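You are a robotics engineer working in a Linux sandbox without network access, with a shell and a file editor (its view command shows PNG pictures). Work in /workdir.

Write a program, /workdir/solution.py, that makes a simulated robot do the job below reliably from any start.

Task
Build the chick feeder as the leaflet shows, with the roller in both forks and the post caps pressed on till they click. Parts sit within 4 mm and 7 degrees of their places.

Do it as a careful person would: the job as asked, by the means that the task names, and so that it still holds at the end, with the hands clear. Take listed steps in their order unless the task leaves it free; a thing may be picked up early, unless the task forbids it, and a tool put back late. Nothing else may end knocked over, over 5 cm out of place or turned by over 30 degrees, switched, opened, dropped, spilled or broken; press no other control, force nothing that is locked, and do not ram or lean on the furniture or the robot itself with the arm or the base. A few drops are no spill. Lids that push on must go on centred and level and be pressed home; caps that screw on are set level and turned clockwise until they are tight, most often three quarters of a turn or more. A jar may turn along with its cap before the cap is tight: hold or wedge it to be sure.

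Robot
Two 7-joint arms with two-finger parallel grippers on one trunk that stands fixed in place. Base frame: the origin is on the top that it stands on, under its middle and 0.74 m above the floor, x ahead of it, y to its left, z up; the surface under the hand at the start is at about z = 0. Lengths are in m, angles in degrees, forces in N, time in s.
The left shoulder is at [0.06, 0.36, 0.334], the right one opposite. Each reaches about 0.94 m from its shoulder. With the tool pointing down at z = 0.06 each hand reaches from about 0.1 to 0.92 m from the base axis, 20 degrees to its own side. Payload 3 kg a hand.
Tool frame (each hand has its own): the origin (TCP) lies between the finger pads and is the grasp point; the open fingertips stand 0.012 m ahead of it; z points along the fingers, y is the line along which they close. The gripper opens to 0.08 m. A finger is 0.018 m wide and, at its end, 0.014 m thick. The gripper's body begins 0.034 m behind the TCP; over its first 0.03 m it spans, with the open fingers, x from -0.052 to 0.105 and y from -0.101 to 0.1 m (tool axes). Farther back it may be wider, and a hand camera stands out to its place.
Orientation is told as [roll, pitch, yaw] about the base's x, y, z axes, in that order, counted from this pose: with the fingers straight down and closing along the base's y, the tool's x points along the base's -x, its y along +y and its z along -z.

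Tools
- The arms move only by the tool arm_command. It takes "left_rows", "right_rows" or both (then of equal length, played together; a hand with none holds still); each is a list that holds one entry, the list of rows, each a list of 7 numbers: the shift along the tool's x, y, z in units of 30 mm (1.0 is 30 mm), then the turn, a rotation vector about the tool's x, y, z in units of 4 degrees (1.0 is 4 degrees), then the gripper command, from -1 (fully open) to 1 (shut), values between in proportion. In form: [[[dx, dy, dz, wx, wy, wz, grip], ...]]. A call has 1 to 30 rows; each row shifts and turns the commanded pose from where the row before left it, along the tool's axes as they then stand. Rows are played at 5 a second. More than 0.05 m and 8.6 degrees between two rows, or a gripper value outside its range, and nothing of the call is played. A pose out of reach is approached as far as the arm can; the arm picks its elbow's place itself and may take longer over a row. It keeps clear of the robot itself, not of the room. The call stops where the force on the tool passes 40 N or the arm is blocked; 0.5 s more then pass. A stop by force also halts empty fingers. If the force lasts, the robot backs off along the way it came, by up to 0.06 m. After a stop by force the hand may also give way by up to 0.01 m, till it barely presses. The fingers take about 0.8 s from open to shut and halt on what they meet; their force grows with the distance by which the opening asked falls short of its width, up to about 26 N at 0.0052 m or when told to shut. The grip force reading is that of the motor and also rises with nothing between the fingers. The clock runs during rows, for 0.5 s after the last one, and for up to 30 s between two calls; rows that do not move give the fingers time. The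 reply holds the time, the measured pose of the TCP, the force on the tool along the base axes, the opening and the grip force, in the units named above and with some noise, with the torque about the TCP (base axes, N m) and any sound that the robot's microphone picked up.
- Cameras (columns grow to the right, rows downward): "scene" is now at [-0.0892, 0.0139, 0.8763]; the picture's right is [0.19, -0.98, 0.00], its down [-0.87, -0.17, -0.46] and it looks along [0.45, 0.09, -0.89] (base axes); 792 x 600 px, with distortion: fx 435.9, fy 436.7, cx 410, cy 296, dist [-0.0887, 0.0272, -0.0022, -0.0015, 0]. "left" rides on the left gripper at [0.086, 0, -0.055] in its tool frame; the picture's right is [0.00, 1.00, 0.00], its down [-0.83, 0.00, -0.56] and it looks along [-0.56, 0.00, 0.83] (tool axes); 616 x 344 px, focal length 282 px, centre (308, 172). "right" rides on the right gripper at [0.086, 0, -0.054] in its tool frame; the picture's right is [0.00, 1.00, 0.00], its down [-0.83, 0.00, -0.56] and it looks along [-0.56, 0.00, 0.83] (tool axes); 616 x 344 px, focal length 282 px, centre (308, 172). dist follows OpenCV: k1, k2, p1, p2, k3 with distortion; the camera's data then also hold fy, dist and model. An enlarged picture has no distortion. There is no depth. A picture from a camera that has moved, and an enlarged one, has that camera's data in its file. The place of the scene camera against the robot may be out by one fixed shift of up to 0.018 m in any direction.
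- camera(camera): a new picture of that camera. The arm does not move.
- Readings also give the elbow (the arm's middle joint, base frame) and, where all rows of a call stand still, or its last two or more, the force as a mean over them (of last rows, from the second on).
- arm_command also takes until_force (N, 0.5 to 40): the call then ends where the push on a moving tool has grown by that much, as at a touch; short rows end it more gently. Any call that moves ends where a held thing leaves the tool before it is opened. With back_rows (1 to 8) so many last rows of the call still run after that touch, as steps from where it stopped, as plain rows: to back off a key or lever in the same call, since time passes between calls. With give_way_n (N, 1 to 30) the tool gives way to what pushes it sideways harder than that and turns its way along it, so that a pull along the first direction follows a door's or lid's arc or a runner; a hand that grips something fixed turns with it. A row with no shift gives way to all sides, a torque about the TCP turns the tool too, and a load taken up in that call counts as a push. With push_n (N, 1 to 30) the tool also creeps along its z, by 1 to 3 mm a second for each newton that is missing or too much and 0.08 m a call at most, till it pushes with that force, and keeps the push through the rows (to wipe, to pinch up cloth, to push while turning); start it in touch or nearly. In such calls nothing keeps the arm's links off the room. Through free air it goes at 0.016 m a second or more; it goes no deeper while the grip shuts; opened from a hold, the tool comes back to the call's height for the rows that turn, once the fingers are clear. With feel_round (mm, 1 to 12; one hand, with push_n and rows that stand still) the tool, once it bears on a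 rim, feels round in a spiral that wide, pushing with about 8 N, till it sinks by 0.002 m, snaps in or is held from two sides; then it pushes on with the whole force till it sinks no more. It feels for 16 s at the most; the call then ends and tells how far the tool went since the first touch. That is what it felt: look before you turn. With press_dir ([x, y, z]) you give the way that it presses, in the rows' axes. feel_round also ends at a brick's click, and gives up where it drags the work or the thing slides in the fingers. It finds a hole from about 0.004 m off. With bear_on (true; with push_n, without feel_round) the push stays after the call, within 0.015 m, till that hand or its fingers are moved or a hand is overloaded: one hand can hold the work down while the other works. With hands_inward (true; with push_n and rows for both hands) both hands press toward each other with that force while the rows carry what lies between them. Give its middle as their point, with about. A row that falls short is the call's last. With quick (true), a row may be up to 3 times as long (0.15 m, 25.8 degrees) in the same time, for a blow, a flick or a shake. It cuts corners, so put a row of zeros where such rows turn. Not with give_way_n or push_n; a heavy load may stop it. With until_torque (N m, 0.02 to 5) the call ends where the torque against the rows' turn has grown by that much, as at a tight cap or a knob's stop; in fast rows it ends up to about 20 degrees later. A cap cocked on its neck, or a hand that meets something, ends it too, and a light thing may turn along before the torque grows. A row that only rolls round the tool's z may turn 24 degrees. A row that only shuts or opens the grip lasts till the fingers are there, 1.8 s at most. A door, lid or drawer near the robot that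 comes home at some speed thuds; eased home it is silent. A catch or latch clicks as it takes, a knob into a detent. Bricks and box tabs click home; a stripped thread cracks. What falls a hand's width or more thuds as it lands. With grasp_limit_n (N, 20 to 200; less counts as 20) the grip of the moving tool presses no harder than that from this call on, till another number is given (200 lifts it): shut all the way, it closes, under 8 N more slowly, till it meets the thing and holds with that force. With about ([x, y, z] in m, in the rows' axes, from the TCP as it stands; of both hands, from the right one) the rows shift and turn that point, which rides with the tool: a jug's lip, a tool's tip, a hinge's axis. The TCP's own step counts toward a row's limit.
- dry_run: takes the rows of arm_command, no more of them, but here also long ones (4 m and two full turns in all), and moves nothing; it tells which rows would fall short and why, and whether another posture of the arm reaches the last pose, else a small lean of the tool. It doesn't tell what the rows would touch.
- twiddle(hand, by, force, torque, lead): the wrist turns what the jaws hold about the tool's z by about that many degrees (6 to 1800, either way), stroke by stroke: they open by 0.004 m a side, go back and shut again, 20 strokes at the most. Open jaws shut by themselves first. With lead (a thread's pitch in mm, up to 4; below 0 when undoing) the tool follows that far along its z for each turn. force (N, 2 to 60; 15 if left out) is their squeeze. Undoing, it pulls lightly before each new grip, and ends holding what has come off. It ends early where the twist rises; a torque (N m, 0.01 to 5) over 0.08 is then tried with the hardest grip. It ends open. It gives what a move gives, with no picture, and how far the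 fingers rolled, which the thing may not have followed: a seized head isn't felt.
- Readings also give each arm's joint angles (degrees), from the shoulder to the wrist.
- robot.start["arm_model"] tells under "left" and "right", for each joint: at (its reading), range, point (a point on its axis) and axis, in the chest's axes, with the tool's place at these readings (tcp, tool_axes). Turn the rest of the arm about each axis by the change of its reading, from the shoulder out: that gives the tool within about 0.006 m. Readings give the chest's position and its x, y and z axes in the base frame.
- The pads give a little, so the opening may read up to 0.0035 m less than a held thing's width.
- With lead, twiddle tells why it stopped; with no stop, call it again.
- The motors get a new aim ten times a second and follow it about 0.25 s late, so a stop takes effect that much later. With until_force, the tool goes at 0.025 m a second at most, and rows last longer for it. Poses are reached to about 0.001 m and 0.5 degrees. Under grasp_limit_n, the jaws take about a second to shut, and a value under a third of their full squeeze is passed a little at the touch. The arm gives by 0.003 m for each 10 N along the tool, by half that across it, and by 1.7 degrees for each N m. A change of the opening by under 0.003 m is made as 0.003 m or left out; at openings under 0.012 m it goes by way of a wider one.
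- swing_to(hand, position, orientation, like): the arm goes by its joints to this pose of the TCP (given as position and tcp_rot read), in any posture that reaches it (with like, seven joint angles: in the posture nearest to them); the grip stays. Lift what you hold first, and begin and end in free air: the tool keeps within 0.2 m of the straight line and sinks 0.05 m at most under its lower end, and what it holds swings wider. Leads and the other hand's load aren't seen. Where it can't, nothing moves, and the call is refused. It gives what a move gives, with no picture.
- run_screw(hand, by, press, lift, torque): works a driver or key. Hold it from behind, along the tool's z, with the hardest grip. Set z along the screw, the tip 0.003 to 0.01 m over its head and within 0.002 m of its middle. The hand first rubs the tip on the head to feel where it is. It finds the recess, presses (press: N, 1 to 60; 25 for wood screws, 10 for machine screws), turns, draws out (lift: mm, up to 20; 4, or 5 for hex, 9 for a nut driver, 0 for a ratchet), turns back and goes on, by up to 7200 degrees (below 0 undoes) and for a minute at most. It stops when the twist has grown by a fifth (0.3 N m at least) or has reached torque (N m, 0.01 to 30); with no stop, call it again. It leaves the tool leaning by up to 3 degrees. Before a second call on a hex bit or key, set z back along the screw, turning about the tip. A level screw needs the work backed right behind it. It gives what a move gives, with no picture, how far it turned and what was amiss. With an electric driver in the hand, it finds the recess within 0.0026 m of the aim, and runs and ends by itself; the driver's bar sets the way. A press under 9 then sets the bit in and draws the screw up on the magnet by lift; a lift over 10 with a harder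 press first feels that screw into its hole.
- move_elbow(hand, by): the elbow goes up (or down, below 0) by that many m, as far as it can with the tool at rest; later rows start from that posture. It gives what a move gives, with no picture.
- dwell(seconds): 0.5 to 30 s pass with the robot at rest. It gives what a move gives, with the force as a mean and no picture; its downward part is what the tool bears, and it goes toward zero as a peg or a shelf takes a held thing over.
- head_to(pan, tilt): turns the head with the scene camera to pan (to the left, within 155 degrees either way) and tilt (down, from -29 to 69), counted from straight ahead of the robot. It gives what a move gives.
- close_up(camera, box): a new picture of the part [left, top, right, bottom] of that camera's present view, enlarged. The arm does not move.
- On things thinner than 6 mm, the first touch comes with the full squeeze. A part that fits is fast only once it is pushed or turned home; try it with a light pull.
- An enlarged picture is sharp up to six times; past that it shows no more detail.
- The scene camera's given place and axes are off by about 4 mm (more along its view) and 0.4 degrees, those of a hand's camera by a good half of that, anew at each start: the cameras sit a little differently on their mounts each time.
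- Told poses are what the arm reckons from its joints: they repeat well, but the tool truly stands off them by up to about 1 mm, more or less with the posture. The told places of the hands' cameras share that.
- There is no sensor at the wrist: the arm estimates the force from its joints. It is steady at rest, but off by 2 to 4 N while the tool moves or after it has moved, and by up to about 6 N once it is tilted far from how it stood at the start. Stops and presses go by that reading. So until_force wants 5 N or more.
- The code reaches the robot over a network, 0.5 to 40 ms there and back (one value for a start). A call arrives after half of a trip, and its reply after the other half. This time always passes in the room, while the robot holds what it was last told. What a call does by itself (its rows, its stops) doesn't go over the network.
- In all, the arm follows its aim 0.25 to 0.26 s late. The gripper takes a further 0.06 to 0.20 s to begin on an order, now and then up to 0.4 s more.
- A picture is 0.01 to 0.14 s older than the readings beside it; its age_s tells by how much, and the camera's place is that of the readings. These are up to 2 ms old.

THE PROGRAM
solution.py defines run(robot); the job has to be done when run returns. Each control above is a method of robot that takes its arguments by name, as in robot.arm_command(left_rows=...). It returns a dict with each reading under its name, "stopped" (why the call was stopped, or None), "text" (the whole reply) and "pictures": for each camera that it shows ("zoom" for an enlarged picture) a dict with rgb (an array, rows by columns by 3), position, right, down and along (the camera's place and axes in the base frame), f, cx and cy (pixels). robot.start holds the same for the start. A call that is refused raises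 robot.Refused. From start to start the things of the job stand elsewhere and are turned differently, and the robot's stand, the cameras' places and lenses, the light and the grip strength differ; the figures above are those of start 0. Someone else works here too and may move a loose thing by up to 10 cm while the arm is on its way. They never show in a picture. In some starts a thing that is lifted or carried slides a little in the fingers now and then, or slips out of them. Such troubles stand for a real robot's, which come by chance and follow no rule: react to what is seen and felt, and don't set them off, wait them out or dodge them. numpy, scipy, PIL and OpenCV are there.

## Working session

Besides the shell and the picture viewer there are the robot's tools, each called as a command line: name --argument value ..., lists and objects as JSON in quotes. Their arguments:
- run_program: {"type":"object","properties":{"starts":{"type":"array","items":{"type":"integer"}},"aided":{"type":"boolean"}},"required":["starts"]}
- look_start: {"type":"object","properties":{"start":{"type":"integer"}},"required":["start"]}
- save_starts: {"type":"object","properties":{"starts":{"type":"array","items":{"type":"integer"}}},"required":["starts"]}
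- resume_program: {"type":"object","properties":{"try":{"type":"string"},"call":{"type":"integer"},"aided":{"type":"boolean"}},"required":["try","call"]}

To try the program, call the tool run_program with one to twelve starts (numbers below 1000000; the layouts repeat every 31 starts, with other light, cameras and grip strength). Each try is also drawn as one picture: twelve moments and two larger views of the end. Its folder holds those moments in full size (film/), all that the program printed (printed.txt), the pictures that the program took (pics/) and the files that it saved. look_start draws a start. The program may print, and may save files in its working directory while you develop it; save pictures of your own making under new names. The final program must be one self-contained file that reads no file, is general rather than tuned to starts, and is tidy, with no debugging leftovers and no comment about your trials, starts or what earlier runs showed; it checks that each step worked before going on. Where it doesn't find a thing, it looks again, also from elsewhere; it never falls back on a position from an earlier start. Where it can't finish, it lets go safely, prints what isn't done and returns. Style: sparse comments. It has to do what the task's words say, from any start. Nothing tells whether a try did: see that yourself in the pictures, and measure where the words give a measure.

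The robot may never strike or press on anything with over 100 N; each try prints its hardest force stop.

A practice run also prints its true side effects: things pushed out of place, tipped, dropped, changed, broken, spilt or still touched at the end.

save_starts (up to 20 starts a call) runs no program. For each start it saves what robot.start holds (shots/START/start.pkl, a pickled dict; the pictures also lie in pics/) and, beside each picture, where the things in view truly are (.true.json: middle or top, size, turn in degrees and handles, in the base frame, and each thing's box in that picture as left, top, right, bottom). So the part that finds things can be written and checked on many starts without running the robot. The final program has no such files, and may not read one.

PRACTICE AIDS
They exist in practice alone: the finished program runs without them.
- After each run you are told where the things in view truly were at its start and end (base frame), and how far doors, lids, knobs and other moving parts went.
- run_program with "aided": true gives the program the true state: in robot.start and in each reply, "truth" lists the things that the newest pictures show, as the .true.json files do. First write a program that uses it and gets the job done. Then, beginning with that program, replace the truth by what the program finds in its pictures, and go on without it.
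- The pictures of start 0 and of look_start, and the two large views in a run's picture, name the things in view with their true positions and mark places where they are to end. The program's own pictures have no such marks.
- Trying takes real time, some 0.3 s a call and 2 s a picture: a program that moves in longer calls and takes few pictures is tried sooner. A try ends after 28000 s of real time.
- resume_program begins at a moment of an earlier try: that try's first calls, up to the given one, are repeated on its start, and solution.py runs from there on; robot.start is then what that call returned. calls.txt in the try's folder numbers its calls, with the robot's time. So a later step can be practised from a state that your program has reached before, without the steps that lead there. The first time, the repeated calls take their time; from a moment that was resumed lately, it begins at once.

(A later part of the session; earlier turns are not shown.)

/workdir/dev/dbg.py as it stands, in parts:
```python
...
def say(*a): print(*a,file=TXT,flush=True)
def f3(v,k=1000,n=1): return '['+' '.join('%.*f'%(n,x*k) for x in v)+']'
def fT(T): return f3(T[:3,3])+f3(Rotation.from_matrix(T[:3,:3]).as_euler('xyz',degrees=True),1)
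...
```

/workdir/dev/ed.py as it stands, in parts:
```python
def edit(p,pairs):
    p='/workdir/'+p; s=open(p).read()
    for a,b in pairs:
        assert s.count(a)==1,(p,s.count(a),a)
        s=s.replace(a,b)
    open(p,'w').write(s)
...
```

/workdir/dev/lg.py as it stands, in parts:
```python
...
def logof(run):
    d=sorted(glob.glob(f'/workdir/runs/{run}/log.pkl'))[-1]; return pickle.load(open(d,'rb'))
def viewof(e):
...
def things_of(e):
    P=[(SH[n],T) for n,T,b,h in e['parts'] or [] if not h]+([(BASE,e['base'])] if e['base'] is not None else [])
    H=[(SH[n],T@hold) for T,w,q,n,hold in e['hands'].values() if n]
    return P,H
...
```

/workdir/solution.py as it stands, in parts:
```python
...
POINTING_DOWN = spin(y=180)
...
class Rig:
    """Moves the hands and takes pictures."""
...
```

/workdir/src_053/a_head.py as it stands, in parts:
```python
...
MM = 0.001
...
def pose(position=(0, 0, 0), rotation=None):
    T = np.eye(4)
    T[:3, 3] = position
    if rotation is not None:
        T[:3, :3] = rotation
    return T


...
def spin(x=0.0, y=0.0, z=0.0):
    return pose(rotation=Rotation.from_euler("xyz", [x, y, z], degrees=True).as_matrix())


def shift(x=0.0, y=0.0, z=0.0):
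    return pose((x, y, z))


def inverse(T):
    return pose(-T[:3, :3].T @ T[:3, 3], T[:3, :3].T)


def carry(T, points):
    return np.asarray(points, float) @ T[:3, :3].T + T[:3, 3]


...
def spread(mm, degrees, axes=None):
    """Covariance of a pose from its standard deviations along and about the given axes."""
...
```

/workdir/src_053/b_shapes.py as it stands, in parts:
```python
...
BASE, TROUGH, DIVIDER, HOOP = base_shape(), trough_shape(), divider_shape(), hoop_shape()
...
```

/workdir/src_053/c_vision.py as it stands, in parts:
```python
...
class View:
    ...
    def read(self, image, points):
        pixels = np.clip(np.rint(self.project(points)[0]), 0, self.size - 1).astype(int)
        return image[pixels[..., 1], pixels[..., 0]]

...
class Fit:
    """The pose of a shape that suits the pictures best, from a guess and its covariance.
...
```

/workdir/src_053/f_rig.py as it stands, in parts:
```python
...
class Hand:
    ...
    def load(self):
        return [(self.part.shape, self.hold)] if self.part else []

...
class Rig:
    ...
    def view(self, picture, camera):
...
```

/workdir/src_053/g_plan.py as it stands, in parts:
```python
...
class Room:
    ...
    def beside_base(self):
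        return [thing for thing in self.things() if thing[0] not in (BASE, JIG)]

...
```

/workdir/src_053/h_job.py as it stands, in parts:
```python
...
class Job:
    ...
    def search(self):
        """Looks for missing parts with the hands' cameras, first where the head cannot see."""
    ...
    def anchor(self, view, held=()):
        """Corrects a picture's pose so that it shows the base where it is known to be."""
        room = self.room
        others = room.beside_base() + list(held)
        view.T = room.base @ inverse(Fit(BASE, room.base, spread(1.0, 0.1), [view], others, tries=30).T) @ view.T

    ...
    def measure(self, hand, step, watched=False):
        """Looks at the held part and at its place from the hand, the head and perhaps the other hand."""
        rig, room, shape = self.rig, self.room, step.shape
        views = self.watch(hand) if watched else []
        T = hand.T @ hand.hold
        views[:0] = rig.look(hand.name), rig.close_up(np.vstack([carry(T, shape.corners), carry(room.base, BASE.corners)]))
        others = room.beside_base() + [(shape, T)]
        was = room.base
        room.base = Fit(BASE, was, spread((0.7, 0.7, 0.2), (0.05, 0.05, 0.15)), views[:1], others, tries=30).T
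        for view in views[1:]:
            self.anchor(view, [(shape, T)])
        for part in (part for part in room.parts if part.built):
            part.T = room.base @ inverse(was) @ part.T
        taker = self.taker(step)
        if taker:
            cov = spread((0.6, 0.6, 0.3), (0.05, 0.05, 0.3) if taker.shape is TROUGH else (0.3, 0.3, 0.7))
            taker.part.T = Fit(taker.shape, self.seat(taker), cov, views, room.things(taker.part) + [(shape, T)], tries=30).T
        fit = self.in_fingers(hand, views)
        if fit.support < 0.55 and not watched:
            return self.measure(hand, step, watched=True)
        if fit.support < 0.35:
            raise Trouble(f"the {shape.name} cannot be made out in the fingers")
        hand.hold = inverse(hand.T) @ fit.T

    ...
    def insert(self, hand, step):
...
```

View /workdir/dev/m.png

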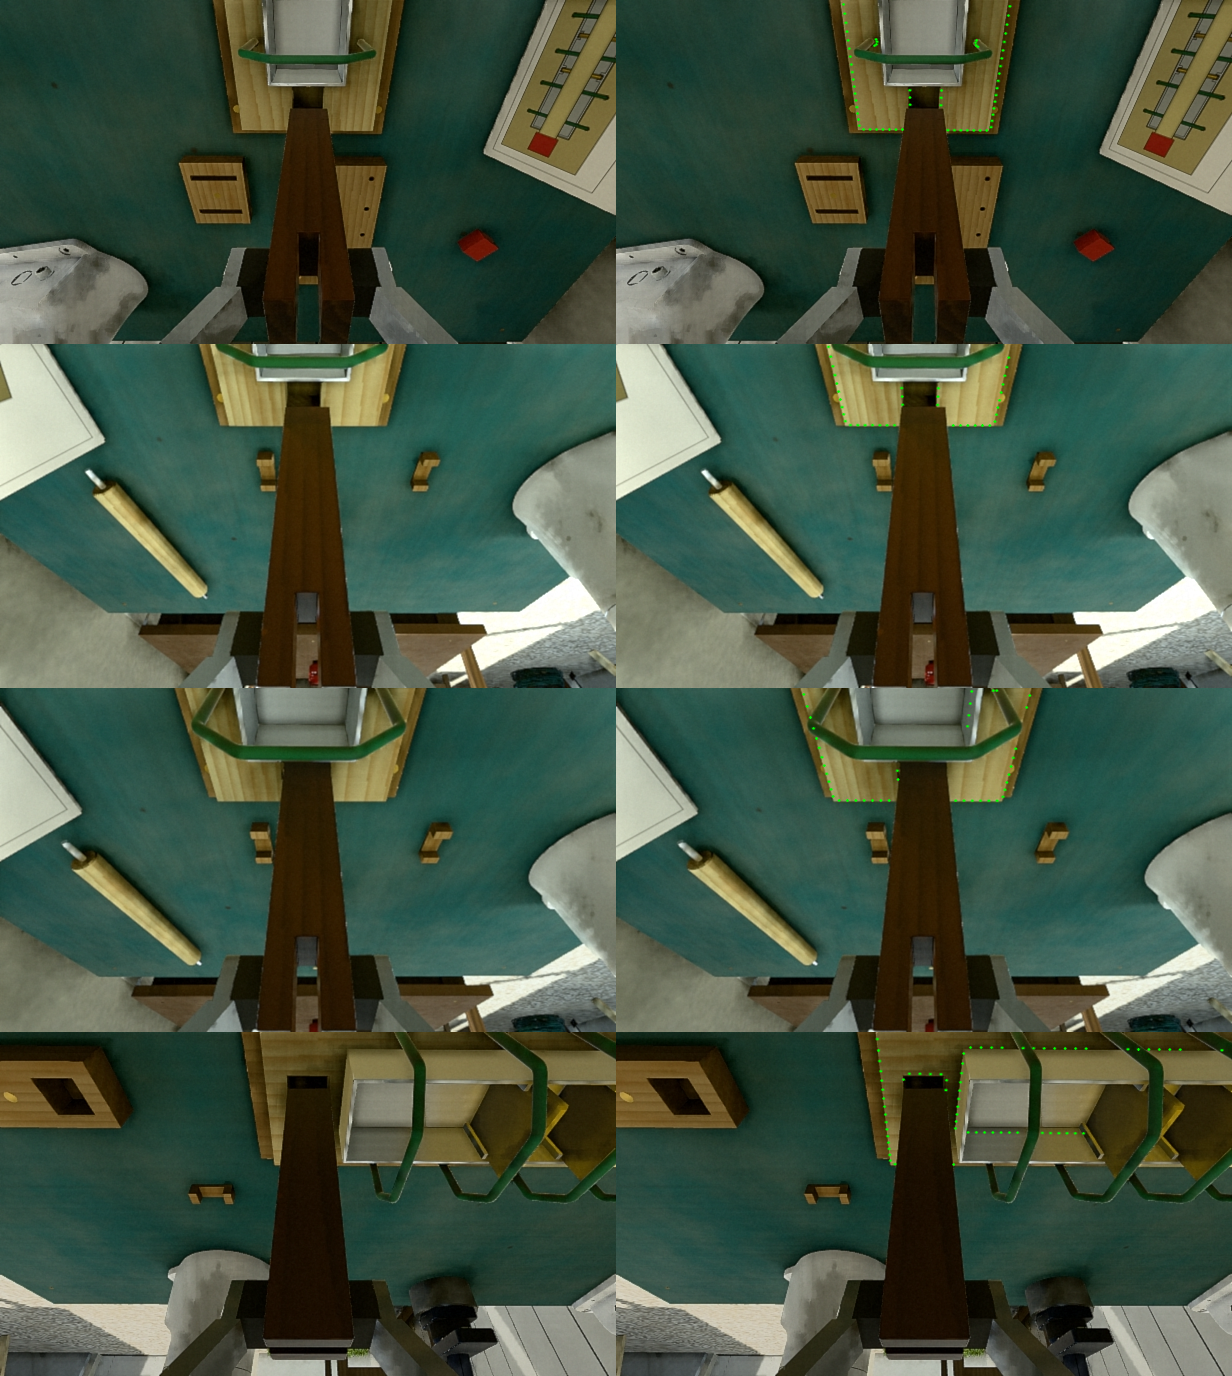

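```bash
cd /workdir/dev && cat > t95.py <<'E'
from lg import *
import re
from multiprocessing import Pool
def one(run):
    try: L=logof(run)
    except Exception: return []
    txt=open(f'/workdir/runs/{run}/log.txt').read()
    m=re.search(r'SURVEY t=\d+ base \[(\S+) (\S+) (\S+)\]\[(\S+) (\S+) (\S+)\]',txt)
    if not m: return []
    v=[float(x) for x in m.groups()]; cal=pose(np.array(v[:3])*MM)@spin(*v[3:])
    out=[]; last=None
    for k,e in enumerate(L):
        if not e['tag'].startswith('measure') or e['cam']=='scene' or not e['hands'][e['cam']][3]: continue
        P,H=things_of(e); P=[(s,cal@inverse(e['base'])@T) for s,T in P if s is not BASE]
        vw=viewof(e)
        f=Fit(BASE,cal,spread((0.7,0.7,0.2),(0.05,0.05,0.15)),[vw],P+H,tries=30)
        at=(H[0][1]@shift(*H[0][0].middle))[:3,3].copy(); at[2]=0.038
        d=carry(f.T@inverse(cal),at)-at; dd=carry(e['base']@inverse(cal),at)-at
        out.append((run,k,e['cam'],e['tag'][8:],*d[:2]*1000,*dd[:2]*1000,f.support,f.extent))
    return out
if __name__=='__main__':
    runs=sorted(d.split('/')[-2] for p in('055','053','051') for d in glob.glob(f'/workdir/runs/{p}*/log.pkl'))
    with Pool(6) as p: R=sum(p.map(one,runs,1),[])
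    pickle.dump(R,open('t95.pkl','wb'))
E
nproc; time OMP_NUM_THREADS=1 python3 t95.py; python3 - <<'E'
import pickle,numpy as np
R=pickle.load(open('/workdir/dev/t95.pkl','rb'))
for kind in 'trough divider hoop post roller cap'.split():
    A=np.array([r[4:] for r in R if r[3]==kind and r[0]!='055_start194'])
    print(kind,len(A),'anchored rms',np.sqrt((A[:,:2]**2).mean(0)).round(2),'max',np.abs(A[:,:2]).max(0).round(1),'| running rms',np.sqrt((A[:,2:4]**2).mean(0)).round(2),'max',np.abs(A[:,2:4]).max(0).round(1),'sup',A[:,4].mean().round(2),A[:,4].min().round(2),'ext',A[:,5].mean().round(1))
print(' '.join('%d%s:%.1f,%.1f'%(r[1],r[2][0],r[4],r[5]) for r in R if r[0]=='055_start194')[:1500])
E
```

```text
2
trough 90 anchored rms [0.29 0.15] max [0.9 1.2] | running rms [0.21 0.05] max [0.9 0.3] sup 0.61 0.0 ext 5.0
divider 191 anchored rms [0.4  0.35] max [1.3 1.4] | running rms [0.39 0.35] max [1.3 1.4] sup 0.86 0.76 ext 41.7
hoop 442 anchored rms [0.44 0.32] max [1.6 1.1] | running rms [0.45 0.34] max [1.4 1.2] sup 0.81 0.62 ext 36.0
post 174 anchored rms [0.58 0.32] max [1.7 0.9] | running rms [0.57 0.33] max [1.7 1. ] sup 0.8 0.64 ext 16.4
roller 90 anchored rms [0.35 0.18] max [1.  0.6] | running rms [0.5  0.38] max [1.2 0.8] sup 0.64 0.0 ext 9.0
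cap 122 anchored rms [0.52 0.36] max [1.5 1.2] | running rms [0.54 0.35] max [1.7 1. ] sup 0.78 0.59 ext 16.6
24r:0.0,0.0 26r:0.0,0.0 28r:0.9,0.0 35l:-0.8,-0.5 37l:-0.7,-0.2 39l:-1.0,-0.2 46l:-0.9,-0.4 48l:-0.7,-0.3 50l:-0.7,-0.3 57r:0.5,0.5 59r:0.3,0.7 61r:0.2,0.6 68r:0.3,0.7 70r:0.4,0.7 72r:0.4,0.4 79r:0.6,0.7 81r:0.6,0.6 83r:0.6,0.5 90l:-0.7,-0.3 92l:-0.7,-0.2 94l:-0.6,-0.2 101l:-0.7,-0.4 103l:-0.5,-0.2 105l:-0.4,-0.2 111l:-1.7,0.0 113l:-1.3,-0.1 115l:-1.6,-0.2 121r:1.1,0.5 123r:0.7,0.3 125r:0.9,0.6 127r:1.0,0.2 129r:1.0,0.5 131r:1.1,0.5 133r:1.0,0.3 135r:1.1,0.7 137r:0.7,0.3 139r:1.0,0.4 141r:0.8,0.5 143r:0.9,0.5 145r:0.8,0.5 147r:0.8,0.5 149r:1.0,0.3 151r:0.9,0.4 154r:0.8,0.4 165l:-0.6,-0.1 167l:-0.7,-0.3 169l:-0.9,0.1 171l:-0.9,0.1 173l:-0.7,-0.2 175l:-0.5,-0.0 177l:-0.4,0.0 179l:-0.6,-0.1 181l:-0.6,-0.2 183l:-0.7,0.0 185l:-0.6,-0.3 187l:-0.8,0.1 189l:-0.5,-0.1 191l:-0.6,-0.3 193l:-0.6,-0.0 195l:-0.6,0.2 197l:-0.6,-0.1 200l:-0.5,0.0 211l:-0.6,0.3 213l:-0.5,0.5 215l:-0.5,0.4 217l:-0.4,0.5 219l:-0.8,0.3 221l:-0.5,0.5 223l:-0.8,0.3 225l:-0.4,0.2 227l:-0.7,0.4 229l:-0.5,0.5 231l:-0.8,0.5 233l:-0.5,0.2 235l:-0.5,0.4 237l:-0.5,0.5 239l:-0.6,0.4 241l:-0.5,0.2 244l:-0.6,0.3 255r:0.9,0.5 257r:0.9,0.7 259r:0.7,0.5 261r:0.8,0.5 263r:1.0,0.4 265r:0.7,0.9 267r:0.2,0.5 269r:0.6,0.6 271r:0.6,0.6 273r:0.7,0.7 275r:0.8,1.1 277r:0.8,0.9 279r:0.9,0.4 281r:0.5,0.8 283r:0.7,0.7 285r:1.0,1.0 288r:0.6,0.8 299l:-0.8,0.4 301l:-0.6,0.5 303l:-1.0,0.2 305l:-0.7,0.2 307l:-0.8,0.3 310l:-0.6,0.3 312l:-0.8,0.4 314l:-0.7,0.2 316l:-0.7,0.3 318l:-0.7,0.2 320l:-0.8,0.2 322l:-0.8,0.4 324l:-0.6,0.2 326l:-0.9,0.5 32
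real	0m41.366s
user	1m9.044s
sys	0m3.854s
```

```bash
cd /workdir && grep -n "anchor(\|mounts.add\|mounts.base" src/*.py; sed -n 160,232p src/h_job.py; cat dev/res.sh
```

```text
src/h_job.py:114:        rig.mounts.add(view, bases[0])
src/h_job.py:116:        self.planner, self.room.base = Planner(rig, self.room), rig.mounts.base
src/h_job.py:124:        self.anchor(view)
src/h_job.py:140:                    rig.mounts.add(view, fit)
src/h_job.py:143:                    self.settle(rig.mounts.base)
src/h_job.py:197:        self.anchor(view)
src/h_job.py:234:    def anchor(self, view, held=()):
src/h_job.py:372:            self.anchor(view, [(shape, T)])
    def spot(self, view):
        """Takes note of the missing parts that the picture shows."""
        room = self.room
        view.blockers += [(shape, T) for shape, T in room.fixed if shape is LEAFLET]
        for shape in GRASPS:
            if self.missing(shape):
                for fit in find(shape, view, room.on_table, room.things(), self.missing(shape)):
                    room.parts.append(Part(shape, fit.T, LOOKS[shape].rest[2, 3]))
                    rack = pose((*fit.T[:2, 3], 0)) @ spin(z=heading_of(fit.T))
                    if shape in RACKS and all(apart(rack, T)[0] > 0.02 for _, T in room.fixed):
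                        room.fixed.append((RACKS[shape], rack))

    def search(self):
        """Looks for missing parts with the hands' cameras, first where the head cannot see."""
        room = self.room
        spots = grid(np.arange(40, 800, 45), np.arange(-900, 900, 45), 10)
        spots = spots[room.on_table(spots) & (Solids(room.bounds + room.fixed).distance(spots) > 0.01)]
        worth = np.where(Solids(self.rig.head.blockers + room.things()).hide(self.rig.head.eye, spots), 1.0, 0.02)
        worth *= np.where(spots[:, 0] < 0.55, 1.0, 0.1)
        for _ in range(24):
            if not any(self.missing(shape) for shape in GRASPS):
                return
            close = cdist(spots, spots) < 0.12
            best = (close @ worth + 0.1 * worth).argmax()
            view = self.peek(self.rig.hands, spots[best] + grid(0, 0, (0, 10, 20)), 0.3, np.random.default_rng(best).permutation(12) * 30)
            worth[close[best]] *= 0.5
            if view is not None:
                self.spot(view)
                pixels, depth = view.project(spots)
                hidden = Solids(view.blockers + room.things()).hide(view.eye, spots)
                worth[view.shows(pixels, 25) & (depth < 0.42) & ~hidden] *= 0.02

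    def review(self):
        """Looks over the table again, forgets the parts that have gone from their places and finds them anew."""
        room = self.room
        self.park(*self.rig.hands)
        view = self.rig.overview()
        self.anchor(view)
        for part in [p for shape in GRASPS for p in room.loose(shape)]:
            around = Solids(view.blockers + room.things(part))
            hidden = around.hide(view.eye, carry(part.T, LOOKS[part.shape].core)).mean()
            gone = hidden < 0.3 and tinge(part.shape, part.T, view, view.marks(LOOKS[part.shape].tint)) < 0.4
            if not part.views if part.rest is None else gone:
                self.forget(part)
        if all(part.rest is not None for part in self.lost):
            self.spot(view)
        for part in self.lost:
            self.retrieve(part, view)
        self.spot(view)
        self.search()
        self.lost = {part: near for part, near in self.lost.items() if self.missing(part.shape)}

    def retrieve(self, part, overview):
        """Looks from several sides round where a part was lost. One that has fallen may lie anyhow."""
        room, shape, views = self.room, part.shape, [overview]
        places = grid(np.arange(0, 900, 10), np.arange(-900, 900, 10), np.arange(10, 130, 10))
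        places, near, rough = places[room.on_table(places)], self.lost[part] * (1, 1, 0) + 0.03 * UP, part.T
        away = np.linalg.norm(places - near, axis=1)
        for heading, radius in zip(np.arange(7) * 130, np.linspace(0.2, 0.5, 7)):
            if not self.missing(shape):
                return
            views += filter(None, [self.peek(self.rig.hands, near + grid(across(35, 4), across(35, 4), 20), 0.3, [heading])])
            if part.rest is not None:
                self.spot(views[-1])
            if not self.missing(shape):
                return
            rough, score = tumbled(shape, views, places[away < away.min() + radius], room.things(), rough)
            if score > 0.3:
                near = carry(rough, shape.middle)
            fit = len(views) > 3 and find_fallen(shape, views, [part.T, *rolled_over(shape, rough)], room.things())
            if fit and fit.support > 0.45 and (fit.supports > 0.35).sum() > 2:
                room.parts.append(Part(shape, fit.T, None))
                room.parts[-1].failed, room.parts[-1].views = part.failed, views[1:]
#!/bin/sh
# res.sh "RUN:CALL RUN:CALL ..." [extras] : logging build that goes on from runs/RUN/state_CALL.pkl (picked by the robot's time)
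cd /workdir
python3 - $1 > /tmp/blob.py <<'P'
import sys,base64,pickle,re
sts=[]
for a in sys.argv[1:]:
    run,call=a.split(':'); st=pickle.load(open(f'runs/{run}/state_{call}.pkl','rb'))
    st['t']=float(re.search(r'#%s t=(\d+)'%call,open(f'runs/{run}/log.txt').read()).group(1)) if 't' not in st else st['t']; sts.append(st)
print("\nimport base64\nRESUMES=pickle.loads(base64.b64decode(%r))\nJob.survey=lambda j: load_state(j,STATE['resume'])"%base64.b64encode(pickle.dumps(sts)))
P
shift; dev/build.sh dev/dbg.py /tmp/blob.py "$@"
```

```bash
cd /workdir/dev && cat > t96.py <<'E'
from lg import *
import re
from multiprocessing import Pool
CFG=[(0.7,30),(1.0,30),(1.0,60),(1.4,60)]
def one(run):
    L=logof(run); txt=open(f'/workdir/runs/{run}/log.txt').read()
    m=re.search(r'SURVEY t=\d+ base \[(\S+) (\S+) (\S+)\]\[(\S+) (\S+) (\S+)\]',txt)
    v=[float(x) for x in m.groups()]; cal=pose(np.array(v[:3])*MM)@spin(*v[3:])
    out=[]; rng=np.random.default_rng(1)
    for k,e in enumerate(L[:240]):
        if not e['tag'].startswith('measure') or e['cam']=='scene' or not e['hands'][e['cam']][3] or e['tag'][8:] in('trough','roller'): continue
        if e['tag'][8:] in ('hoop','divider') and k%3: continue
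        P,H=things_of(e); P=[(s,cal@inverse(e['base'])@T) for s,T in P if s is not BASE]
        vw=viewof(e); at=(H[0][1]@shift(*H[0][0].middle))[:3,3].copy(); at[2]=0.038
        def fit(g,s,n): return (carry(Fit(BASE,g,spread((s,s,0.2),(0.05,0.05,0.15)),[vw],P+H,tries=n).T@inverse(cal),at)-at)[:2]*1000
        ref=fit(cal,0.7,30); a=rng.uniform(0,6.3); g=shift(1.5*MM*np.cos(a),1.5*MM*np.sin(a))@cal
        out.append((e['tag'][8:],[np.linalg.norm(fit(cal,*c)-ref) for c in CFG[1:]],[np.linalg.norm(fit(g,*c)-ref) for c in CFG]))
    return out
if __name__=='__main__':
    runs=sorted(d.split('/')[-2] for p in('055','053','051') for d in glob.glob(f'/workdir/runs/{p}*/log.pkl'))
    with Pool(2) as p: R=sum(p.map(one,runs,1),[])
    for kind in 'divider hoop post cap'.split():
        for i in (1,2):
            A=np.array([r[i] for r in R if r[0]==kind]); print(kind,len(A),'perturbed' if i==2 else 'plain','rms',np.sqrt((A**2).mean(0)).round(2),'>1mm',(A>1).sum(0),'max',A.max(0).round(1))
E
time OMP_NUM_THREADS=1 python3 t96.py
```

```text
divider 65 plain rms [0.   0.   0.01] >1mm [0 0 0] max [0. 0. 0.]
divider 65 perturbed rms [0.02 0.01 0.01 0.01] >1mm [0 0 0 0] max [0. 0. 0. 0.]
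hoop 153 plain rms [0.01 0.01 0.01] >1mm [0 0 0] max [0. 0. 0.]
hoop 153 perturbed rms [0.25 0.21 0.02 0.01] >1mm [1 1 0 0] max [3.1 2.6 0.  0. ]
post 227 plain rms [0.02 0.02 0.04] >1mm [0 0 0] max [0.1 0.1 0.1]
post 227 perturbed rms [0.73 0.07 0.07 0.05] >1mm [10  0  0  0] max [5.2 0.2 0.2 0.2]
cap 122 plain rms [0.03 0.03 0.42] >1mm [0 0 2] max [0.2 0.2 3.3]
cap 122 perturbed rms [0.49 0.37 0.47 0.47] >1mm [7 5 6 6] max [2.9 2.2 3.2 3.3]
real	1m9.542s
user	2m8.305s
sys	0m2.291s
```

```bash
cd /workdir/dev && cat > t97.py <<'E'
from lg import *
import re
from multiprocessing import Pool
def one(run):
    L=logof(run); txt=open(f'/workdir/runs/{run}/log.txt').read()
    m=re.search(r'SURVEY t=\d+ base \[(\S+) (\S+) (\S+)\]\[(\S+) (\S+) (\S+)\]',txt)
    v=[float(x) for x in m.groups()]; cal=pose(np.array(v[:3])*MM)@spin(*v[3:])
    out=[]; rng=np.random.default_rng(1)
    for k,e in enumerate(L[:240]):
        if e['tag']!='measure cap' or e['cam']=='scene' or not e['hands'][e['cam']][3]: continue
        P,H=things_of(e); P=[(s,cal@inverse(e['base'])@T) for s,T in P if s is not BASE]
        vw=viewof(e); at=(H[0][1]@shift(*H[0][0].middle))[:3,3].copy(); at[2]=0.038
        def fit(g,s,n):
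            f=Fit(BASE,g,spread((s,s,0.2),(0.05,0.05,0.15)),[vw],P+H,tries=n); return np.append((carry(f.T@inverse(cal),at)-at)[:2]*1000,f.support)
        ref=fit(cal,1,60)
        for a in (0,1.57,3.14,4.71):
            r=fit(shift(1.5*MM*np.cos(a),1.5*MM*np.sin(a))@cal,1,60)
            if np.linalg.norm(r-ref)>1: print(run,k,a,ref.round(2),r.round(2))
if __name__=='__main__':
    runs=sorted(d.split('/')[-2] for p in('055','053','051') for d in glob.glob(f'/workdir/runs/{p}*/log.pkl'))
    with Pool(2) as p: p.map(one,runs,1)
E
OMP_NUM_THREADS=1 python3 t97.py
```

```text
051_start164 185 3.14 [ 1.03 -0.45  0.71] [-1.44 -0.43  0.71]
051_start166 166 0 [-0.    0.2   0.62] [3.26 0.15 0.53]
051_start166 166 3.14 [-0.    0.2   0.62] [-1.42  0.13  0.74]
051_start168 145 3.14 [ 0.14 -0.33  0.75] [-1.5  -0.3   0.91]
051_start168 153 0 [ 0.19 -0.97  0.72] [ 3.47 -0.87  0.56]
051_start168 153 3.14 [ 0.19 -0.97  0.72] [-1.45 -1.01  0.74]
053_start195 159 0 [0.68 0.06 0.68] [4.03 0.08 0.52]
053_start195 159 3.14 [0.68 0.06 0.68] [-1.43  0.09  0.66]
055_start191 147 0 [ 0.07 -0.29  0.67] [ 3.19 -0.31  0.57]
055_start191 147 3.14 [ 0.07 -0.29  0.67] [-1.52 -0.29  0.78]
055_start197 146 3.14 [0.88 0.3  0.78] [-1.49  0.22  0.92]
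051_start160 168 0 [-0.01 -0.23  0.79] [ 2.9  -0.26  0.48]
051_start160 168 3.14 [-0.01 -0.23  0.79] [-1.51 -0.24  0.93]
051_start163 157 3.14 [ 1.67 -0.07  0.76] [-1.48 -0.19  0.78]
051_start165 151 3.14 [0.89 0.14 0.9 ] [-1.51  0.06  0.9 ]
053_start172 185 3.14 [ 0.49 -0.14  0.69] [-1.46 -0.15  0.9 ]
055_start187 153 3.14 [0.1  0.21 0.84] [-1.45  0.18  0.94]
055_start196 146 0 [0.46 0.32 0.84] [3.5  0.35 0.61]
```

```bash
cd /workdir && python3 - <<'E'
import sys; sys.path.insert(0,'dev')
from ed import edit
edit('src/h_job.py',[
("""        room = self.room
        others = room.beside_base() + list(held)
        view.T = room.base @ inverse(Fit(BASE, room.base, spread(1.0, 0.1), [view], others, tries=30).T) @ view.T
""","""        room = self.room
        fit = Fit(BASE, self.rig.mounts.base, spread(1.0, 0.1), [view], room.beside_base() + list(held), tries=60)
        view.T = room.base @ inverse(fit.T) @ view.T
"""),
("""        room.base = Fit(BASE, was, spread((0.7, 0.7, 0.2), (0.05, 0.05, 0.15)), views[:1], others, tries=30).T
""","""        room.base = Fit(BASE, rig.mounts.base, spread((0.9, 0.9, 0.2), (0.05, 0.05, 0.15)), views[:1], others, tries=60).T
"""),
])
E
cd dev && python3 - <<'E'
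import pickle,numpy as np
R=pickle.load(open('/workdir/dev/t95.pkl','rb'))
for kind in ('trough','roller'):
    A=np.array([r[4:] for r in R if r[3]==kind]); print(kind,'extent quantiles',np.quantile(A[:,5],[0,.25,.5,.75,1]).round(1))
E
grep -h "measure" /workdir/runs/055*/log.txt | grep -c .; grep -A7 "PICK roller" /workdir/runs/055_start19[13]/log.txt | grep -v sight | cut -c1-30 | head -3;  grep -h -B8 "BUILT roller" /workdir/runs/055_start191/log.txt | cut -c1-210
```

```text
trough extent quantiles [ 0.   0.   5.9  6.2 37.5]
roller extent quantiles [ 0.   5.1  7.6 13.4 24.6]
604
/workdir/runs/055_start191/log
/workdir/runs/055_start191/log
/workdir/runs/055_start191/log
  measure pic 131 sup [0.80 0.66] [71 73 72] dhold [-0.14 0.22 0.38][-0.25 0.01 -0.11] vs seat [-0.24 -0.68 40.71][-0.12 0.02 -0.05] dbase [0.05 0.54 0.03] err[-0.1 -0.2 0.9] tilt 1
  #398 t=487 arm_c r {'until_force': 6} [335.2 -9.7 171.7] F [-0.6, -1.4, 2.4] w 0.0251  
  lower ->30.8 (entry 36) False
  enter 0 True -5.2
  #399 t=493 arm_c r {'until_force': 10} [335.6 -8.7 142.0] F [0.6, -3.5, 10.2] w 0.0251  
  lower ->1.1 (entry 36) False
  measure pic 133 sup [0.86 0.75] [77 80 80] dhold [0.08 -1.43 -0.13][0.22 0.01 0.14] vs seat [0.36 0.34 1.05][-0.10 -0.08 0.16] dbase [-0.12 -0.65 -0.07] err[-0.6 -1.8 1.2] tilt 1
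  let go, spring 4.8
  BUILT roller 0.81 [0.26 0.00 0.47][-0.13 -0.00 0.12] err[0.3 -2.2 0.6] tilt 0
```

```bash
cd /workdir && python3 - <<'E'
import sys; sys.path.insert(0,'dev')
from ed import edit
edit('src/h_job.py',[
("""        others = room.beside_base() + [(shape, T)]
        was = room.base
        room.base = Fit(BASE, rig.mounts.base, spread((0.9, 0.9, 0.2), (0.05, 0.05, 0.15)), views[:1], others, tries=60).T
        for view in views[1:]:
            self.anchor(view, [(shape, T)])
        for part in (part for part in room.parts if part.built):
            part.T = room.base @ inverse(was) @ part.T
""","""        room.put_base(rig.mounts.base)
        cov = spread((0.9, 0.9, 0.2), (0.05, 0.05, 0.15))
        room.put_base(Fit(BASE, room.base, cov, views[:1], room.beside_base() + [(shape, T)], tries=60).T)
        for view in views[1:]:
            self.anchor(view, [(shape, T)])
"""),
])
E
grep -n "class Room" -A42 src/*.py | cut -d- -f3- ; sed -n '/    def build/,/    def put_away/p' src/h_job.py; tail -22 runs/055_start198/log.txt | cut -c1-200
```

```text
src/g_plan.py:69:class Room:
    """What stands where."""

    def __init__(self, trunk, low, high):
        self.low, self.high = low, high
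        (_, right), (far, left) = low / MM, high / MM
        beyond = [box((far + 10, far + 400), 2000, 1500), box(2000, (right - 400, right - 60), 1500),
                  box(2000, (left + 150, left + 900), (0, 290))]
        self.bounds = trunk + [(HEAD, np.eye(4)), (Shape("walls", beyond), np.eye(4))]
        self.fixed, self.parts, self.base = [], [], None
        self.to_come = []  # parts imagined in their places, when planning ahead

    def on_table(self, points):
        return ((points[:, :2] > self.low) & (points[:, :2] < self.high)).all(1)

    def things(self, *without):
        gone = [shape for shape, _ in self.to_come]
        parts = [(p.shape, p.T) for p in self.parts if not p.held and p not in without and p.shape not in gone]
        return self.fixed + [(BASE, self.base), (JIG, self.base)] + parts + self.to_come

    def beside_base(self):
        return [thing for thing in self.things() if thing[0] not in (BASE, JIG)]

    def solids(self, *without):
        return Solids(self.bounds + self.things(*without))

    def loose(self, shape):
        return [p for p in self.parts if p.shape is shape and not p.built and not p.held]


class Grasp:
    """A way to take a part: T is the tool's pose in the part's frame before the jaws shut, shut the pose after.

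    A grasp that is askew or aside lets the jaws turn or push the part into line; far askew, they may hold its corners.
    """

    def __init__(self, point, heading, width, cost, tilt=0, along=0, aside=0, askew=0, frame=np.eye(4)):
        self.width, self.pushes = width * MM, bool(aside or askew)
        self.cost = cost + (tilt / 14) ** 2 + abs(aside) / 5 + (askew / 18) ** 2
        cornered = abs(askew) > 30
        self.fine = self.cost < 7 and not cornered  # good enough to put the part in with
        rise = 12 * np.cos(tilt * DEG) + 9 * abs(np.sin(tilt * DEG)) - 12
        centre = frame @ shift(*np.array(point) * MM + UP * rise * MM) @ spin(z=heading)
    def build(self, step):
        self.look_ahead()
        plan = self.choose(step)
        self.pick(plan)
        if plan.then:
            self.hand_over(plan.hand, plan.then)
            plan = plan.then
        hand = plan.hand
        self.carry_to(hand, [plan.seat] + self.seats(step), step.hover)
        self.insert(hand, step)
        part = self.let_go(hand)
        if step.shape is CAP and not self.rig.clicked():
            self.press(hand, step)
        seat = self.seat(step, part.T)
        fit = Fit(step.shape, seat, spread(1.5, 2.0 if step.shape is HOOP else 0.7), [self.rig.look(hand.name)],
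                  self.room.things(part))
        part.T = fit.T
        if step.shape is CAP and self.rig.clicked():
            part.T = seat
        elif fit.support < 0.3 or not self.seated(step, fit.T, 4):
            raise Trouble(f"the {step.shape.name} did not stay in its place")
        part.built, step.part = True, part

    def put_away(self, hand):
  sight pic 144 0.84 0.80 [0.03 0.03 -0.04][0.09 -0.09 0.00] err[0.6 0.3 -0.3] tilt 0
  #456 t=546 arm_c r {'until_force': 7} [220.6 -18.3 15.9] F [1.2, 0.5, -1.0] w 0.0521  
  sight pic 145 0.66 0.73 [0.08 0.15 -0.17][0.08 -0.04 -0.05] err[0.7 0.4 -0.5] tilt 0
  held [33.1] hold vs nominal [-0.03 -0.01 0.30][0.04 0.00 -0.13]
  measure pic 146 sup [0.88 0.00] [88 89 88] dhold [0.29 0.11 -0.33][-0.07 -0.07 0.15] vs seat [1.27 0.52 53.70][-0.38 0.10 0.13] dbase [0.00 0.18 -0.07] err[0.2 -0.0 -0.6] tilt 1
  #466 t=558 arm_c r {'until_force': 8} [385.1 233.0 178.8] F [0.8, 0.2, -0.9] w 0.0331  
  measure pic 148 sup [0.90 0.00] [90 89 89] dhold [0.34 0.05 -0.11][-0.04 -0.03 0.02] vs seat [1.01 -0.33 12.38][-0.03 0.21 0.17] dbase [-0.05 0.12 0.00] err[0.7 0.2 -0.9] tilt 0
  #470 t=561 arm_c r {'until_force': 6} [384.4 233.3 173.9] F [1.3, 0.0, 1.0] w 0.0331 stopped in row 7 (right hand): the force on the tool changed by as much as was asked; the commanded  
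  lower ->7.5 (entry 8) True
  #475 t=566 arm_c r {'until_force': 8} [378.5 228.3 174.2] F [1.3, -0.9, -1.4] w 0.0331  
  #476 t=567 arm_c r {'until_force': 8} [382.3 231.8 173.9] F [0.4, -0.7, -1.7] w 0.0331  
  #477 t=568 arm_c r {'until_force': 8} [384.6 234.6 172.2] F [0.3, 0.1, -1.1] w 0.0331  
  #478 t=570 arm_c r {'until_force': 8} [385.7 235.5 169.4] F [-0.1, 1.1, -1.2] w 0.0331  
  #479 t=571 arm_c r {'until_force': 8} [383.8 233.3 169.5] F [0.6, 0.2, -1.4] w 0.0331  
  enter 0 True -4.9
  #480 t=573 arm_c r {'until_force': 10} [384.5 234.0 166.7] F [0.9, 0.1, 5.8] w 0.0331  
  lower ->0.3 (entry 8) False
  #481 t=576 arm_c r {'until_force': 24} [385.3 235.1 165.6] F [-1.3, -4.2, 23.2] w 0.0331  ['heard: snap']
  let go, spring 14.6
  BUILT cap 0.87 [0.00 0.00 0.00][0.00 0.00 0.00] err[-0.3 3.5 -0.3] tilt 1
FINAL trough 1.0/0 divider 1.4/0 hoop 2.0/3 post 1.1/1 roller 1.0/0 cap 3.0/1
END t=582 calls 487 real 700 cpu 69
```

```bash
cd /workdir && sed -n '/    def glide/,/    def jaws/p' src/f_rig.py | head -90; for f in runs/055*/log.txt runs/053*/log.txt; do grep -B3 -A2 "until_force': 24" $f | grep -o "until_force': \(10\|24\)} \[[^]]*\]\|BUILT.*" | sed "s/until_force': ..} //; s/BUILT cap//; s/\[0.00 0.00 0.00\]//g" | tr '\n' ' ' | awk '{gsub(/[\[\]]/," "); printf "d(%.1f %.1f) d(%.1f %.1f) ", $4-$1,$5-$2,$(NF/2+4)-$(NF/2+1),$(NF/2+5)-$(NF/2+2)}'; grep FINAL $f | grep -o "post.*"; done
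```

```text
    def glide(self, hand, target, step=0.025, **options):
        """A straight move. Tells why it was stopped, if it was."""
        distance, angle = apart(hand.aim, target)
        count = int(np.clip(np.ceil(max(distance / step, angle / min(7.0, 300 * step))), 1, 30))
        rows, T, delta = [], hand.aim, offset(hand.aim, target) / count
        for _ in range(count):
            local = delta.reshape(2, 3) @ T[:3, :3]
            rows.append(numbers([*local[0] / 0.03, *local[1] / (4 * DEG), hand.grip]))
            T = nudged(T, delta)
        reply = self.robot.arm_command(**{f"{hand.name}_rows": [rows]}, **options)
        return self.moved(hand, reply, target)

    def go(self, hand, target, **options):
        """A straight move through free air, which has to arrive."""
        stopped = self.glide(hand, target, **options)
        distance, angle = apart(hand.T, target)
        if distance > 2 * MM or angle > 1.5:
            hand.aim = hand.T
        if distance > 8 * MM or angle > 4:
            raise (Trouble if stopped else Refusal)(f"the {hand.name} hand fell short by {distance / MM:.0f} mm")

    def trim(self, hand, target, point=(0, 0, 0)):
        """Brings a point of the tool as near to its place at the target as the arm's finest steps allow."""
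        for _ in range(3):
            delta = np.rint(offset(hand.T, target) / FINEST * 0.9) * FINEST
            delta[:3] = 0
            delta[:3] = np.rint((carry(target, point) - carry(nudged(hand.T, delta), point)) / MM * 0.95) * MM
            if not delta.any() or self.glide(hand, nudged(hand.aim, delta), step=0.01):
                return

    def feel(self, hand, **options):
        """Presses straight down from where the tool is."""
        down = numbers(-UP @ hand.T[:3, :3])
        rows = [[0.0] * 6 + [hand.grip]] * 5
        return self.moved(hand, self.robot.arm_command(**{f"{hand.name}_rows": [rows]}, press_dir=down, **options), None)

    def jaws(self, hand, width):
d(0.2 1.3) d(0.2 0.0) post 1.1/0 roller 1.0/0 cap 1.0/0
d(0.5 -1.6) d(0.7 1.6) post 0.5/0 roller 1.4/0 cap 0.0/0
d(0.8 -1.4) d(0.0 -0.2) post 1.1/1 roller 1.4/0 cap 1.4/1
d(0.0 0.1) d(0.2 1.7) post 0.5/0 roller 1.4/0 cap 0.0/0
d(0.9 -1.8) d(-0.2 -0.3) post 0.5/0 roller 2.0/0 cap 0.0/0
d(-0.1 0.0) d(-1.1 -0.3) post 0.5/0 roller 1.0/0 cap 0.0/0
d(-0.6 0.4) d(0.3 -0.4) post 1.5/1 roller 3.2/0 cap 2.0/1
d(0.9 1.5) d(-0.2 -0.2) post 0.5/0 roller 2.0/0 cap 1.0/0
d(0.0 -0.2) d(-0.2 0.4) post 0.5/0 roller 1.0/0 cap 0.0/0
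d(0.6 -0.2) d(0.8 1.1) post 1.1/1 roller 1.0/0 cap 3.0/1
d(0.7 0.4) d(-0.5 -0.2) post 0.5/0 roller 1.0/0 cap 0.0/0
d(0.7 -1.6) d(-0.1 -0.1) post 0.5/0 roller 2.0/0 cap 1.0/0
d(0.2 -1.7) d(1.1 2.3) post 1.1/0 roller 2.2/0 cap 1.0/0
d(0.8 -2.1) d(-0.4 -0.3) post 0.5/0 roller 0.0/18 cap 0.0/0
d(1.6 -1.3) d(-0.1 0.2) post 1.1/0 roller 1.0/0 cap 1.0/0
d(0.8 0.0) d(-0.3 0.2) post 0.5/0 roller 0.0/0 cap 0.0/0
d(0.9 0.2) d(0.4 0.0) post 0.5/0 roller 1.0/0 cap 0.0/0
d(1.1 0.7) d(0.0 0.3) post 1.1/1 roller 2.2/0 cap 2.0/1
```

```bash
cd /workdir && python3 - <<'E'
import sys; sys.path.insert(0,'dev')
from ed import edit
edit('src/g_plan.py',[
("""    def things(self, *without):
        gone =""","""    def put_base(self, T):
        for part in self.parts:
            if part.built:
                part.T = T @ inverse(self.base) @ part.T
        self.base = T

    def things(self, *without):
        gone ="""),
])
E
cat dev/build.sh; ls runs/055_start198 | grep state | sort -t_ -k2 -n | tail -2; sed -n '/    def moved/,/    def glide/p' src/f_rig.py; sed -n '/    def jaws/,/^    def [a-z]*(.*):$/p' src/f_rig.py | head -30; grep "PICK cap" runs/055_start198/log.txt
```

```text
#!/bin/sh
# build.sh [extra files...] : src + extras -> solution.py
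cd /workdir && cat src/*.py "$@" > solution.py && python3 -m py_compile solution.py && rm -rf __pycache__
state_406.pkl
state_445.pkl
    def moved(self, hand, reply, aim):
        self.note(reply)
        hand.aim = hand.T if aim is None or reply["stopped"] else aim
        if hand.part and hand.empty():
            raise Dropped(f"the {hand.part.shape.name} slipped out of the fingers")
        return reply["stopped"]

    def glide(self, hand, target, step=0.025, **options):
    def jaws(self, hand, width):
        grip = float(np.clip(1 - 2 * width / OPEN, -1, 1))
        if grip != hand.grip:
            hand.grip = grip
            self.note(self.robot.arm_command(**{f"{hand.name}_rows": [[[0.0] * 6 + [grip]] * 2]}))

    def swing(self, hand, T, q):
#406 t=485 PICK cap left cost 0.5 tool [0.0 0.0 15.0][0.0 -0.0 -90.0] part [317.7 -277.8 0.0][0.0 0.0 25.1]
#445 t=532 PICK cap right cost 0.5 tool [0.0 0.0 15.0][0.0 -0.0 0.0] part [221.3 -18.9 0.0][0.0 0.0 33.1]
```

```bash
cd /workdir && cat > /tmp/probe.py <<'E'

def probe(j,t,hand):
    r=j.rig.robot.r.camera(camera='scene')
    say('   PROBE',t,fT(hand.T@POINTING_DOWN),'aim',f3(hand.aim[:3,3]),'w',hand.width,[(x['name'][-4:],x['centre'],x['tilt']) for x in r['truth'] if x['name'] in('post cap','forked post','guard roller') and x['centre'][1]>0.05])
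_g=Rig.glide; _j=Rig.jaws
def gl(self,hand,*a,**k):
    r=_g(self,hand,*a,**k)
    if hand.T[2,3]<0.26 and abs(hand.T[1,3]-0.233)<0.03 and abs(hand.T[0,3]-0.385)<0.03: probe(STATE['job'],'glide',hand)
    return r
def jw(self,hand,*a):
    _j(self,hand,*a)
    if hand.T[2,3]>0.14: probe(STATE['job'],'jaws',hand)
Rig.glide=gl; Rig.jaws=jw
E
dev/res.sh "055_start198:445" && cat src_053/*.py dev/dbg.py /tmp/blob.py /tmp/probe.py > solution.py
```

```text
(no output)
```

resume_program --try "055_start198" --call 445 --aided true

```text
start 198: the program ran to its end; ended at 571 s after 40 calls; force stops 0; side effects: none; picture: runs/056_start198/film.png
truly, at the start (base frame, m): feed trough middle [0.116, 0.03, 0.02], turned 80.0 degrees; wire hoop middle [0.415, -0.149, 0.052], turned -90.0 degrees; wire hoop middle [0.415, -0.193, 0.052], turned -90.0 degrees; wire hoop middle [0.415, -0.237, 0.052], turned -90.0 degrees; wire hoop middle [0.415, -0.281, 0.052], turned -90.0 degrees; wire hoop middle [0.415, -0.325, 0.052], turned -90.0 degrees; trough divider middle [0.28, -0.15, 0.033], turned -90.0 degrees; forked post middle [0.375, 0.48, 0.076], turned -90.0 degrees; trough divider middle [0.28, -0.2, 0.033], turned -90.0 degrees; forked post middle [0.375, 0.405, 0.076], turned -90.0 degrees; guard roller middle [0.34, 0.335, 0.017], turned 0.0 degrees; post cap middle [0.317, -0.277, 0.009], turned 115.0 degrees; post cap middle [0.22, -0.019, 0.009], turned 33.0 degrees; leaflet middle [0.621, -0.003, 0.133], turned -85.0 degrees; feeder base middle [0.385, 0.09, 0.019], turned -90.0 degrees
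truly, at the end (base frame, m): feed trough middle [0.385, 0.089, 0.051], turned 90.0 degrees; wire hoop middle [0.386, 0.042, 0.064], turned -90.0 degrees; wire hoop middle [0.386, -0.006, 0.064], turned -90.0 degrees; wire hoop middle [0.385, 0.092, 0.064], turned -90.0 degrees; wire hoop middle [0.384, 0.138, 0.064], turned -90.0 degrees; wire hoop middle [0.385, 0.186, 0.064], turned -89.0 degrees; trough divider middle [0.386, 0.065, 0.063], turned -90.0 degrees; forked post middle [0.385, -0.053, 0.087], turned 90.0 degrees; trough divider middle [0.386, 0.113, 0.063], turned -90.0 degrees; forked post middle [0.385, 0.233, 0.087], turned -90.0 degrees; guard roller middle [0.385, 0.092, 0.136], turned -90.0 degrees; post cap middle [0.385, -0.053, 0.16], turned -180.0 degrees; post cap middle [0.385, 0.233, 0.16], turned 1.0 degrees
The feeder is built.
```

```bash
cd /workdir && grep "PROBE\|lower\|let go\|until_force': 24\|measure" runs/056_start198/log.txt | cut -c1-215 | sed 's/PROBE //'
```

```text
   jaws [449.4 -360.1 600.0][0.0 0.2 0.1] aim [450.0 -359.9 600.0] w 0.0521 [('post', [0.385, 0.233, 0.087], 0), ('ller', [0.385, 0.092, 0.136], 0)]
  measure pic 4 sup [0.88 0.00] [88 89 88] dhold [0.33 -0.04 -0.45][-0.06 -0.33 0.09] vs seat [1.35 0.75 53.96][-0.48 -0.29 -0.26] dbase [0.11 0.14 -0.06] err[0.3 0.2 -1.3] tilt 1
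   glide [385.0 233.5 178.4][-0.3 -0.2 0.8] aim [385.0 233.4 178.3] w 0.0331 [('post', [0.385, 0.233, 0.087], 0), ('ller', [0.385, 0.092, 0.136], 0), (' cap', [0.385, 0.234, 0.173], 0)]
  measure pic 6 sup [0.91 0.00] [91 90 90] dhold [0.46 0.19 -0.06][-0.01 -0.27 0.04] vs seat [0.24 0.14 11.86][-0.25 -0.55 0.17] dbase [-0.35 0.08 0.02] err[0.4 0.6 -1.3] tilt 0
   glide [385.4 233.6 177.3][-0.3 0.3 0.8] aim [385.0 233.4 177.3] w 0.0331 [('post', [0.385, 0.233, 0.087], 0), ('ller', [0.385, 0.092, 0.136], 0), (' cap', [0.385, 0.233, 0.171], 0)]
   glide [385.3 233.2 168.5][-0.3 0.3 0.8] aim [385.0 233.4 168.6] w 0.0331 [('post', [0.385, 0.233, 0.087], 0), ('ller', [0.385, 0.092, 0.136], 0), (' cap', [0.385, 0.233, 0.163], 0)]
  lower ->2.0 (entry 8) False
   glide [385.5 233.9 166.9][-0.1 0.2 0.8] aim [385.0 233.4 163.6] w 0.0331 [('post', [0.385, 0.233, 0.086], 0), ('ller', [0.385, 0.092, 0.136], 0), (' cap', [0.385, 0.234, 0.161], 0)]
  lower ->0.4 (entry 8) False
  #470 t=565 arm_c r {'until_force': 24} [386.1 234.8 165.6] F [-0.2, -4.4, 21.7] w 0.0331  ['heard: snap']
   glide [386.1 234.8 165.6][-0.2 0.2 0.8] aim [385.0 233.4 151.6] w 0.0331 [('post', [0.385, 0.234, 0.086], 1), ('ller', [0.386, 0.093, 0.136], 0), (' cap', [0.386, 0.235, 0.16], 0)]
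  let go, spring 14.1
   glide [385.8 234.3 165.8][-0.3 0.2 0.8] aim [386.1 234.8 165.6] w 0.0331 [('post', [0.385, 0.234, 0.087], 0), ('ller', [0.386, 0.092, 0.136], 0), (' cap', [0.386, 0.234, 0.16], 0)]
   jaws [385.8 234.3 165.7][-0.3 0.2 0.8] aim [386.1 234.8 165.6] w 0.047 [('post', [0.385, 0.233, 0.087], 0), ('ller', [0.385, 0.092, 0.136], 0), (' cap', [0.385, 0.233, 0.16], 0)]
   glide [385.9 234.6 226.2][-0.2 0.2 0.9] aim [386.1 234.8 225.6] w 0.047 [('post', [0.385, 0.233, 0.087], 0), ('ller', [0.385, 0.092, 0.136], 0), (' cap', [0.385, 0.233, 0.16], 0)]
```

```bash
cd /workdir && tail -12 runs/055_start198/calls.txt; cat > solution.py <<'E'
def run(robot):
    def probe(t):
        r=robot.camera(camera='scene')
        print(t,r['right_position'],r['right_wrist_force'],r['right_gripper_width'],[(x['name'][-4:],x['centre'],x['tilt']) for x in r['truth'] if x['name'] in('post cap','forked post','guard roller') and x['centre'][1]>0.05])
    probe('eased')
    g=1-2*0.0471/0.08
    robot.arm_command(right_rows=[[[0.0]*6+[g]]*2]); probe('open')
    robot.arm_command(right_rows=[[[0,0,-0.5,0,0,0,g]]*4]); probe('up')
E
```

```text
476 566.7 s arm_command
477 568.5 s arm_command
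478 570.2 s arm_command
479 571.0 s arm_command
480 572.7 s arm_command
481 575.8 s arm_command
482 576.6 s arm_command
483 577.7 s arm_command
484 579.0 s arm_command
485 579.1 s camera
486 581.5 s swing_to
487 581.5 s camera
```

resume_program --try "055_start198" --call 482 --aided true

```text
start 198: the program crashed; ended at 577 s after 1 calls; force stops 0; side effects: feed cap1 is still touched; picture: runs/057_start198/film.png
truly, at the start (base frame, m): feed trough middle [0.116, 0.03, 0.02], turned 80.0 degrees; wire hoop middle [0.415, -0.149, 0.052], turned -90.0 degrees; wire hoop middle [0.415, -0.193, 0.052], turned -90.0 degrees; wire hoop middle [0.415, -0.237, 0.052], turned -90.0 degrees; wire hoop middle [0.415, -0.281, 0.052], turned -90.0 degrees; wire hoop middle [0.415, -0.325, 0.052], turned -90.0 degrees; trough divider middle [0.28, -0.15, 0.033], turned -90.0 degrees; forked post middle [0.375, 0.48, 0.076], turned -90.0 degrees; trough divider middle [0.28, -0.2, 0.033], turned -90.0 degrees; forked post middle [0.375, 0.405, 0.076], turned -90.0 degrees; guard roller middle [0.34, 0.335, 0.017], turned 0.0 degrees; post cap middle [0.317, -0.277, 0.009], turned 115.0 degrees; post cap middle [0.22, -0.019, 0.009], turned 33.0 degrees; leaflet middle [0.621, -0.003, 0.133], turned -85.0 degrees; feeder base middle [0.385, 0.09, 0.019], turned -90.0 degrees
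truly, at the end (base frame, m): feed trough middle [0.385, 0.089, 0.051], turned 90.0 degrees; wire hoop middle [0.386, 0.042, 0.064], turned -90.0 degrees; wire hoop middle [0.386, -0.006, 0.064], turned -90.0 degrees; wire hoop middle [0.385, 0.092, 0.064], turned -90.0 degrees; wire hoop middle [0.384, 0.138, 0.064], turned -90.0 degrees; wire hoop middle [0.385, 0.186, 0.064], turned -89.0 degrees; trough divider middle [0.386, 0.065, 0.063], turned -90.0 degrees; forked post middle [0.385, -0.053, 0.087], turned 90.0 degrees; trough divider middle [0.386, 0.113, 0.063], turned -90.0 degrees; forked post middle [0.385, 0.234, 0.087], turned -90.0 degrees; guard roller middle [0.385, 0.092, 0.136], turned -90.0 degrees; post cap middle [0.385, -0.053, 0.16], turned -180.0 degrees; post cap middle [0.385, 0.234, 0.16], turned 0.0 degrees; feeder base middle [0.385, 0.09, 0.019], turned -90.0 degrees; leaflet middle [0.621, -0.003, 0.133], turned -85.0 degrees
Traceback (most recent call last):
  File "solution.py", line 5, in run
    probe('eased')
    ~~~~~^^^^^^^^^
  File "solution.py", line 4, in probe
    print(t,r['right_position'],r['right_wrist_force'],r['right_gripper_width'],[(x['name'][-4:],x['centre'],x['tilt']) for x in r['truth'] if x['name'] in('post cap','forked post','guard roller') and x['centre'][1]>0.05])
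            ~^^^^^^^^^^^^^^^^^^
KeyError: 'right_position'
```

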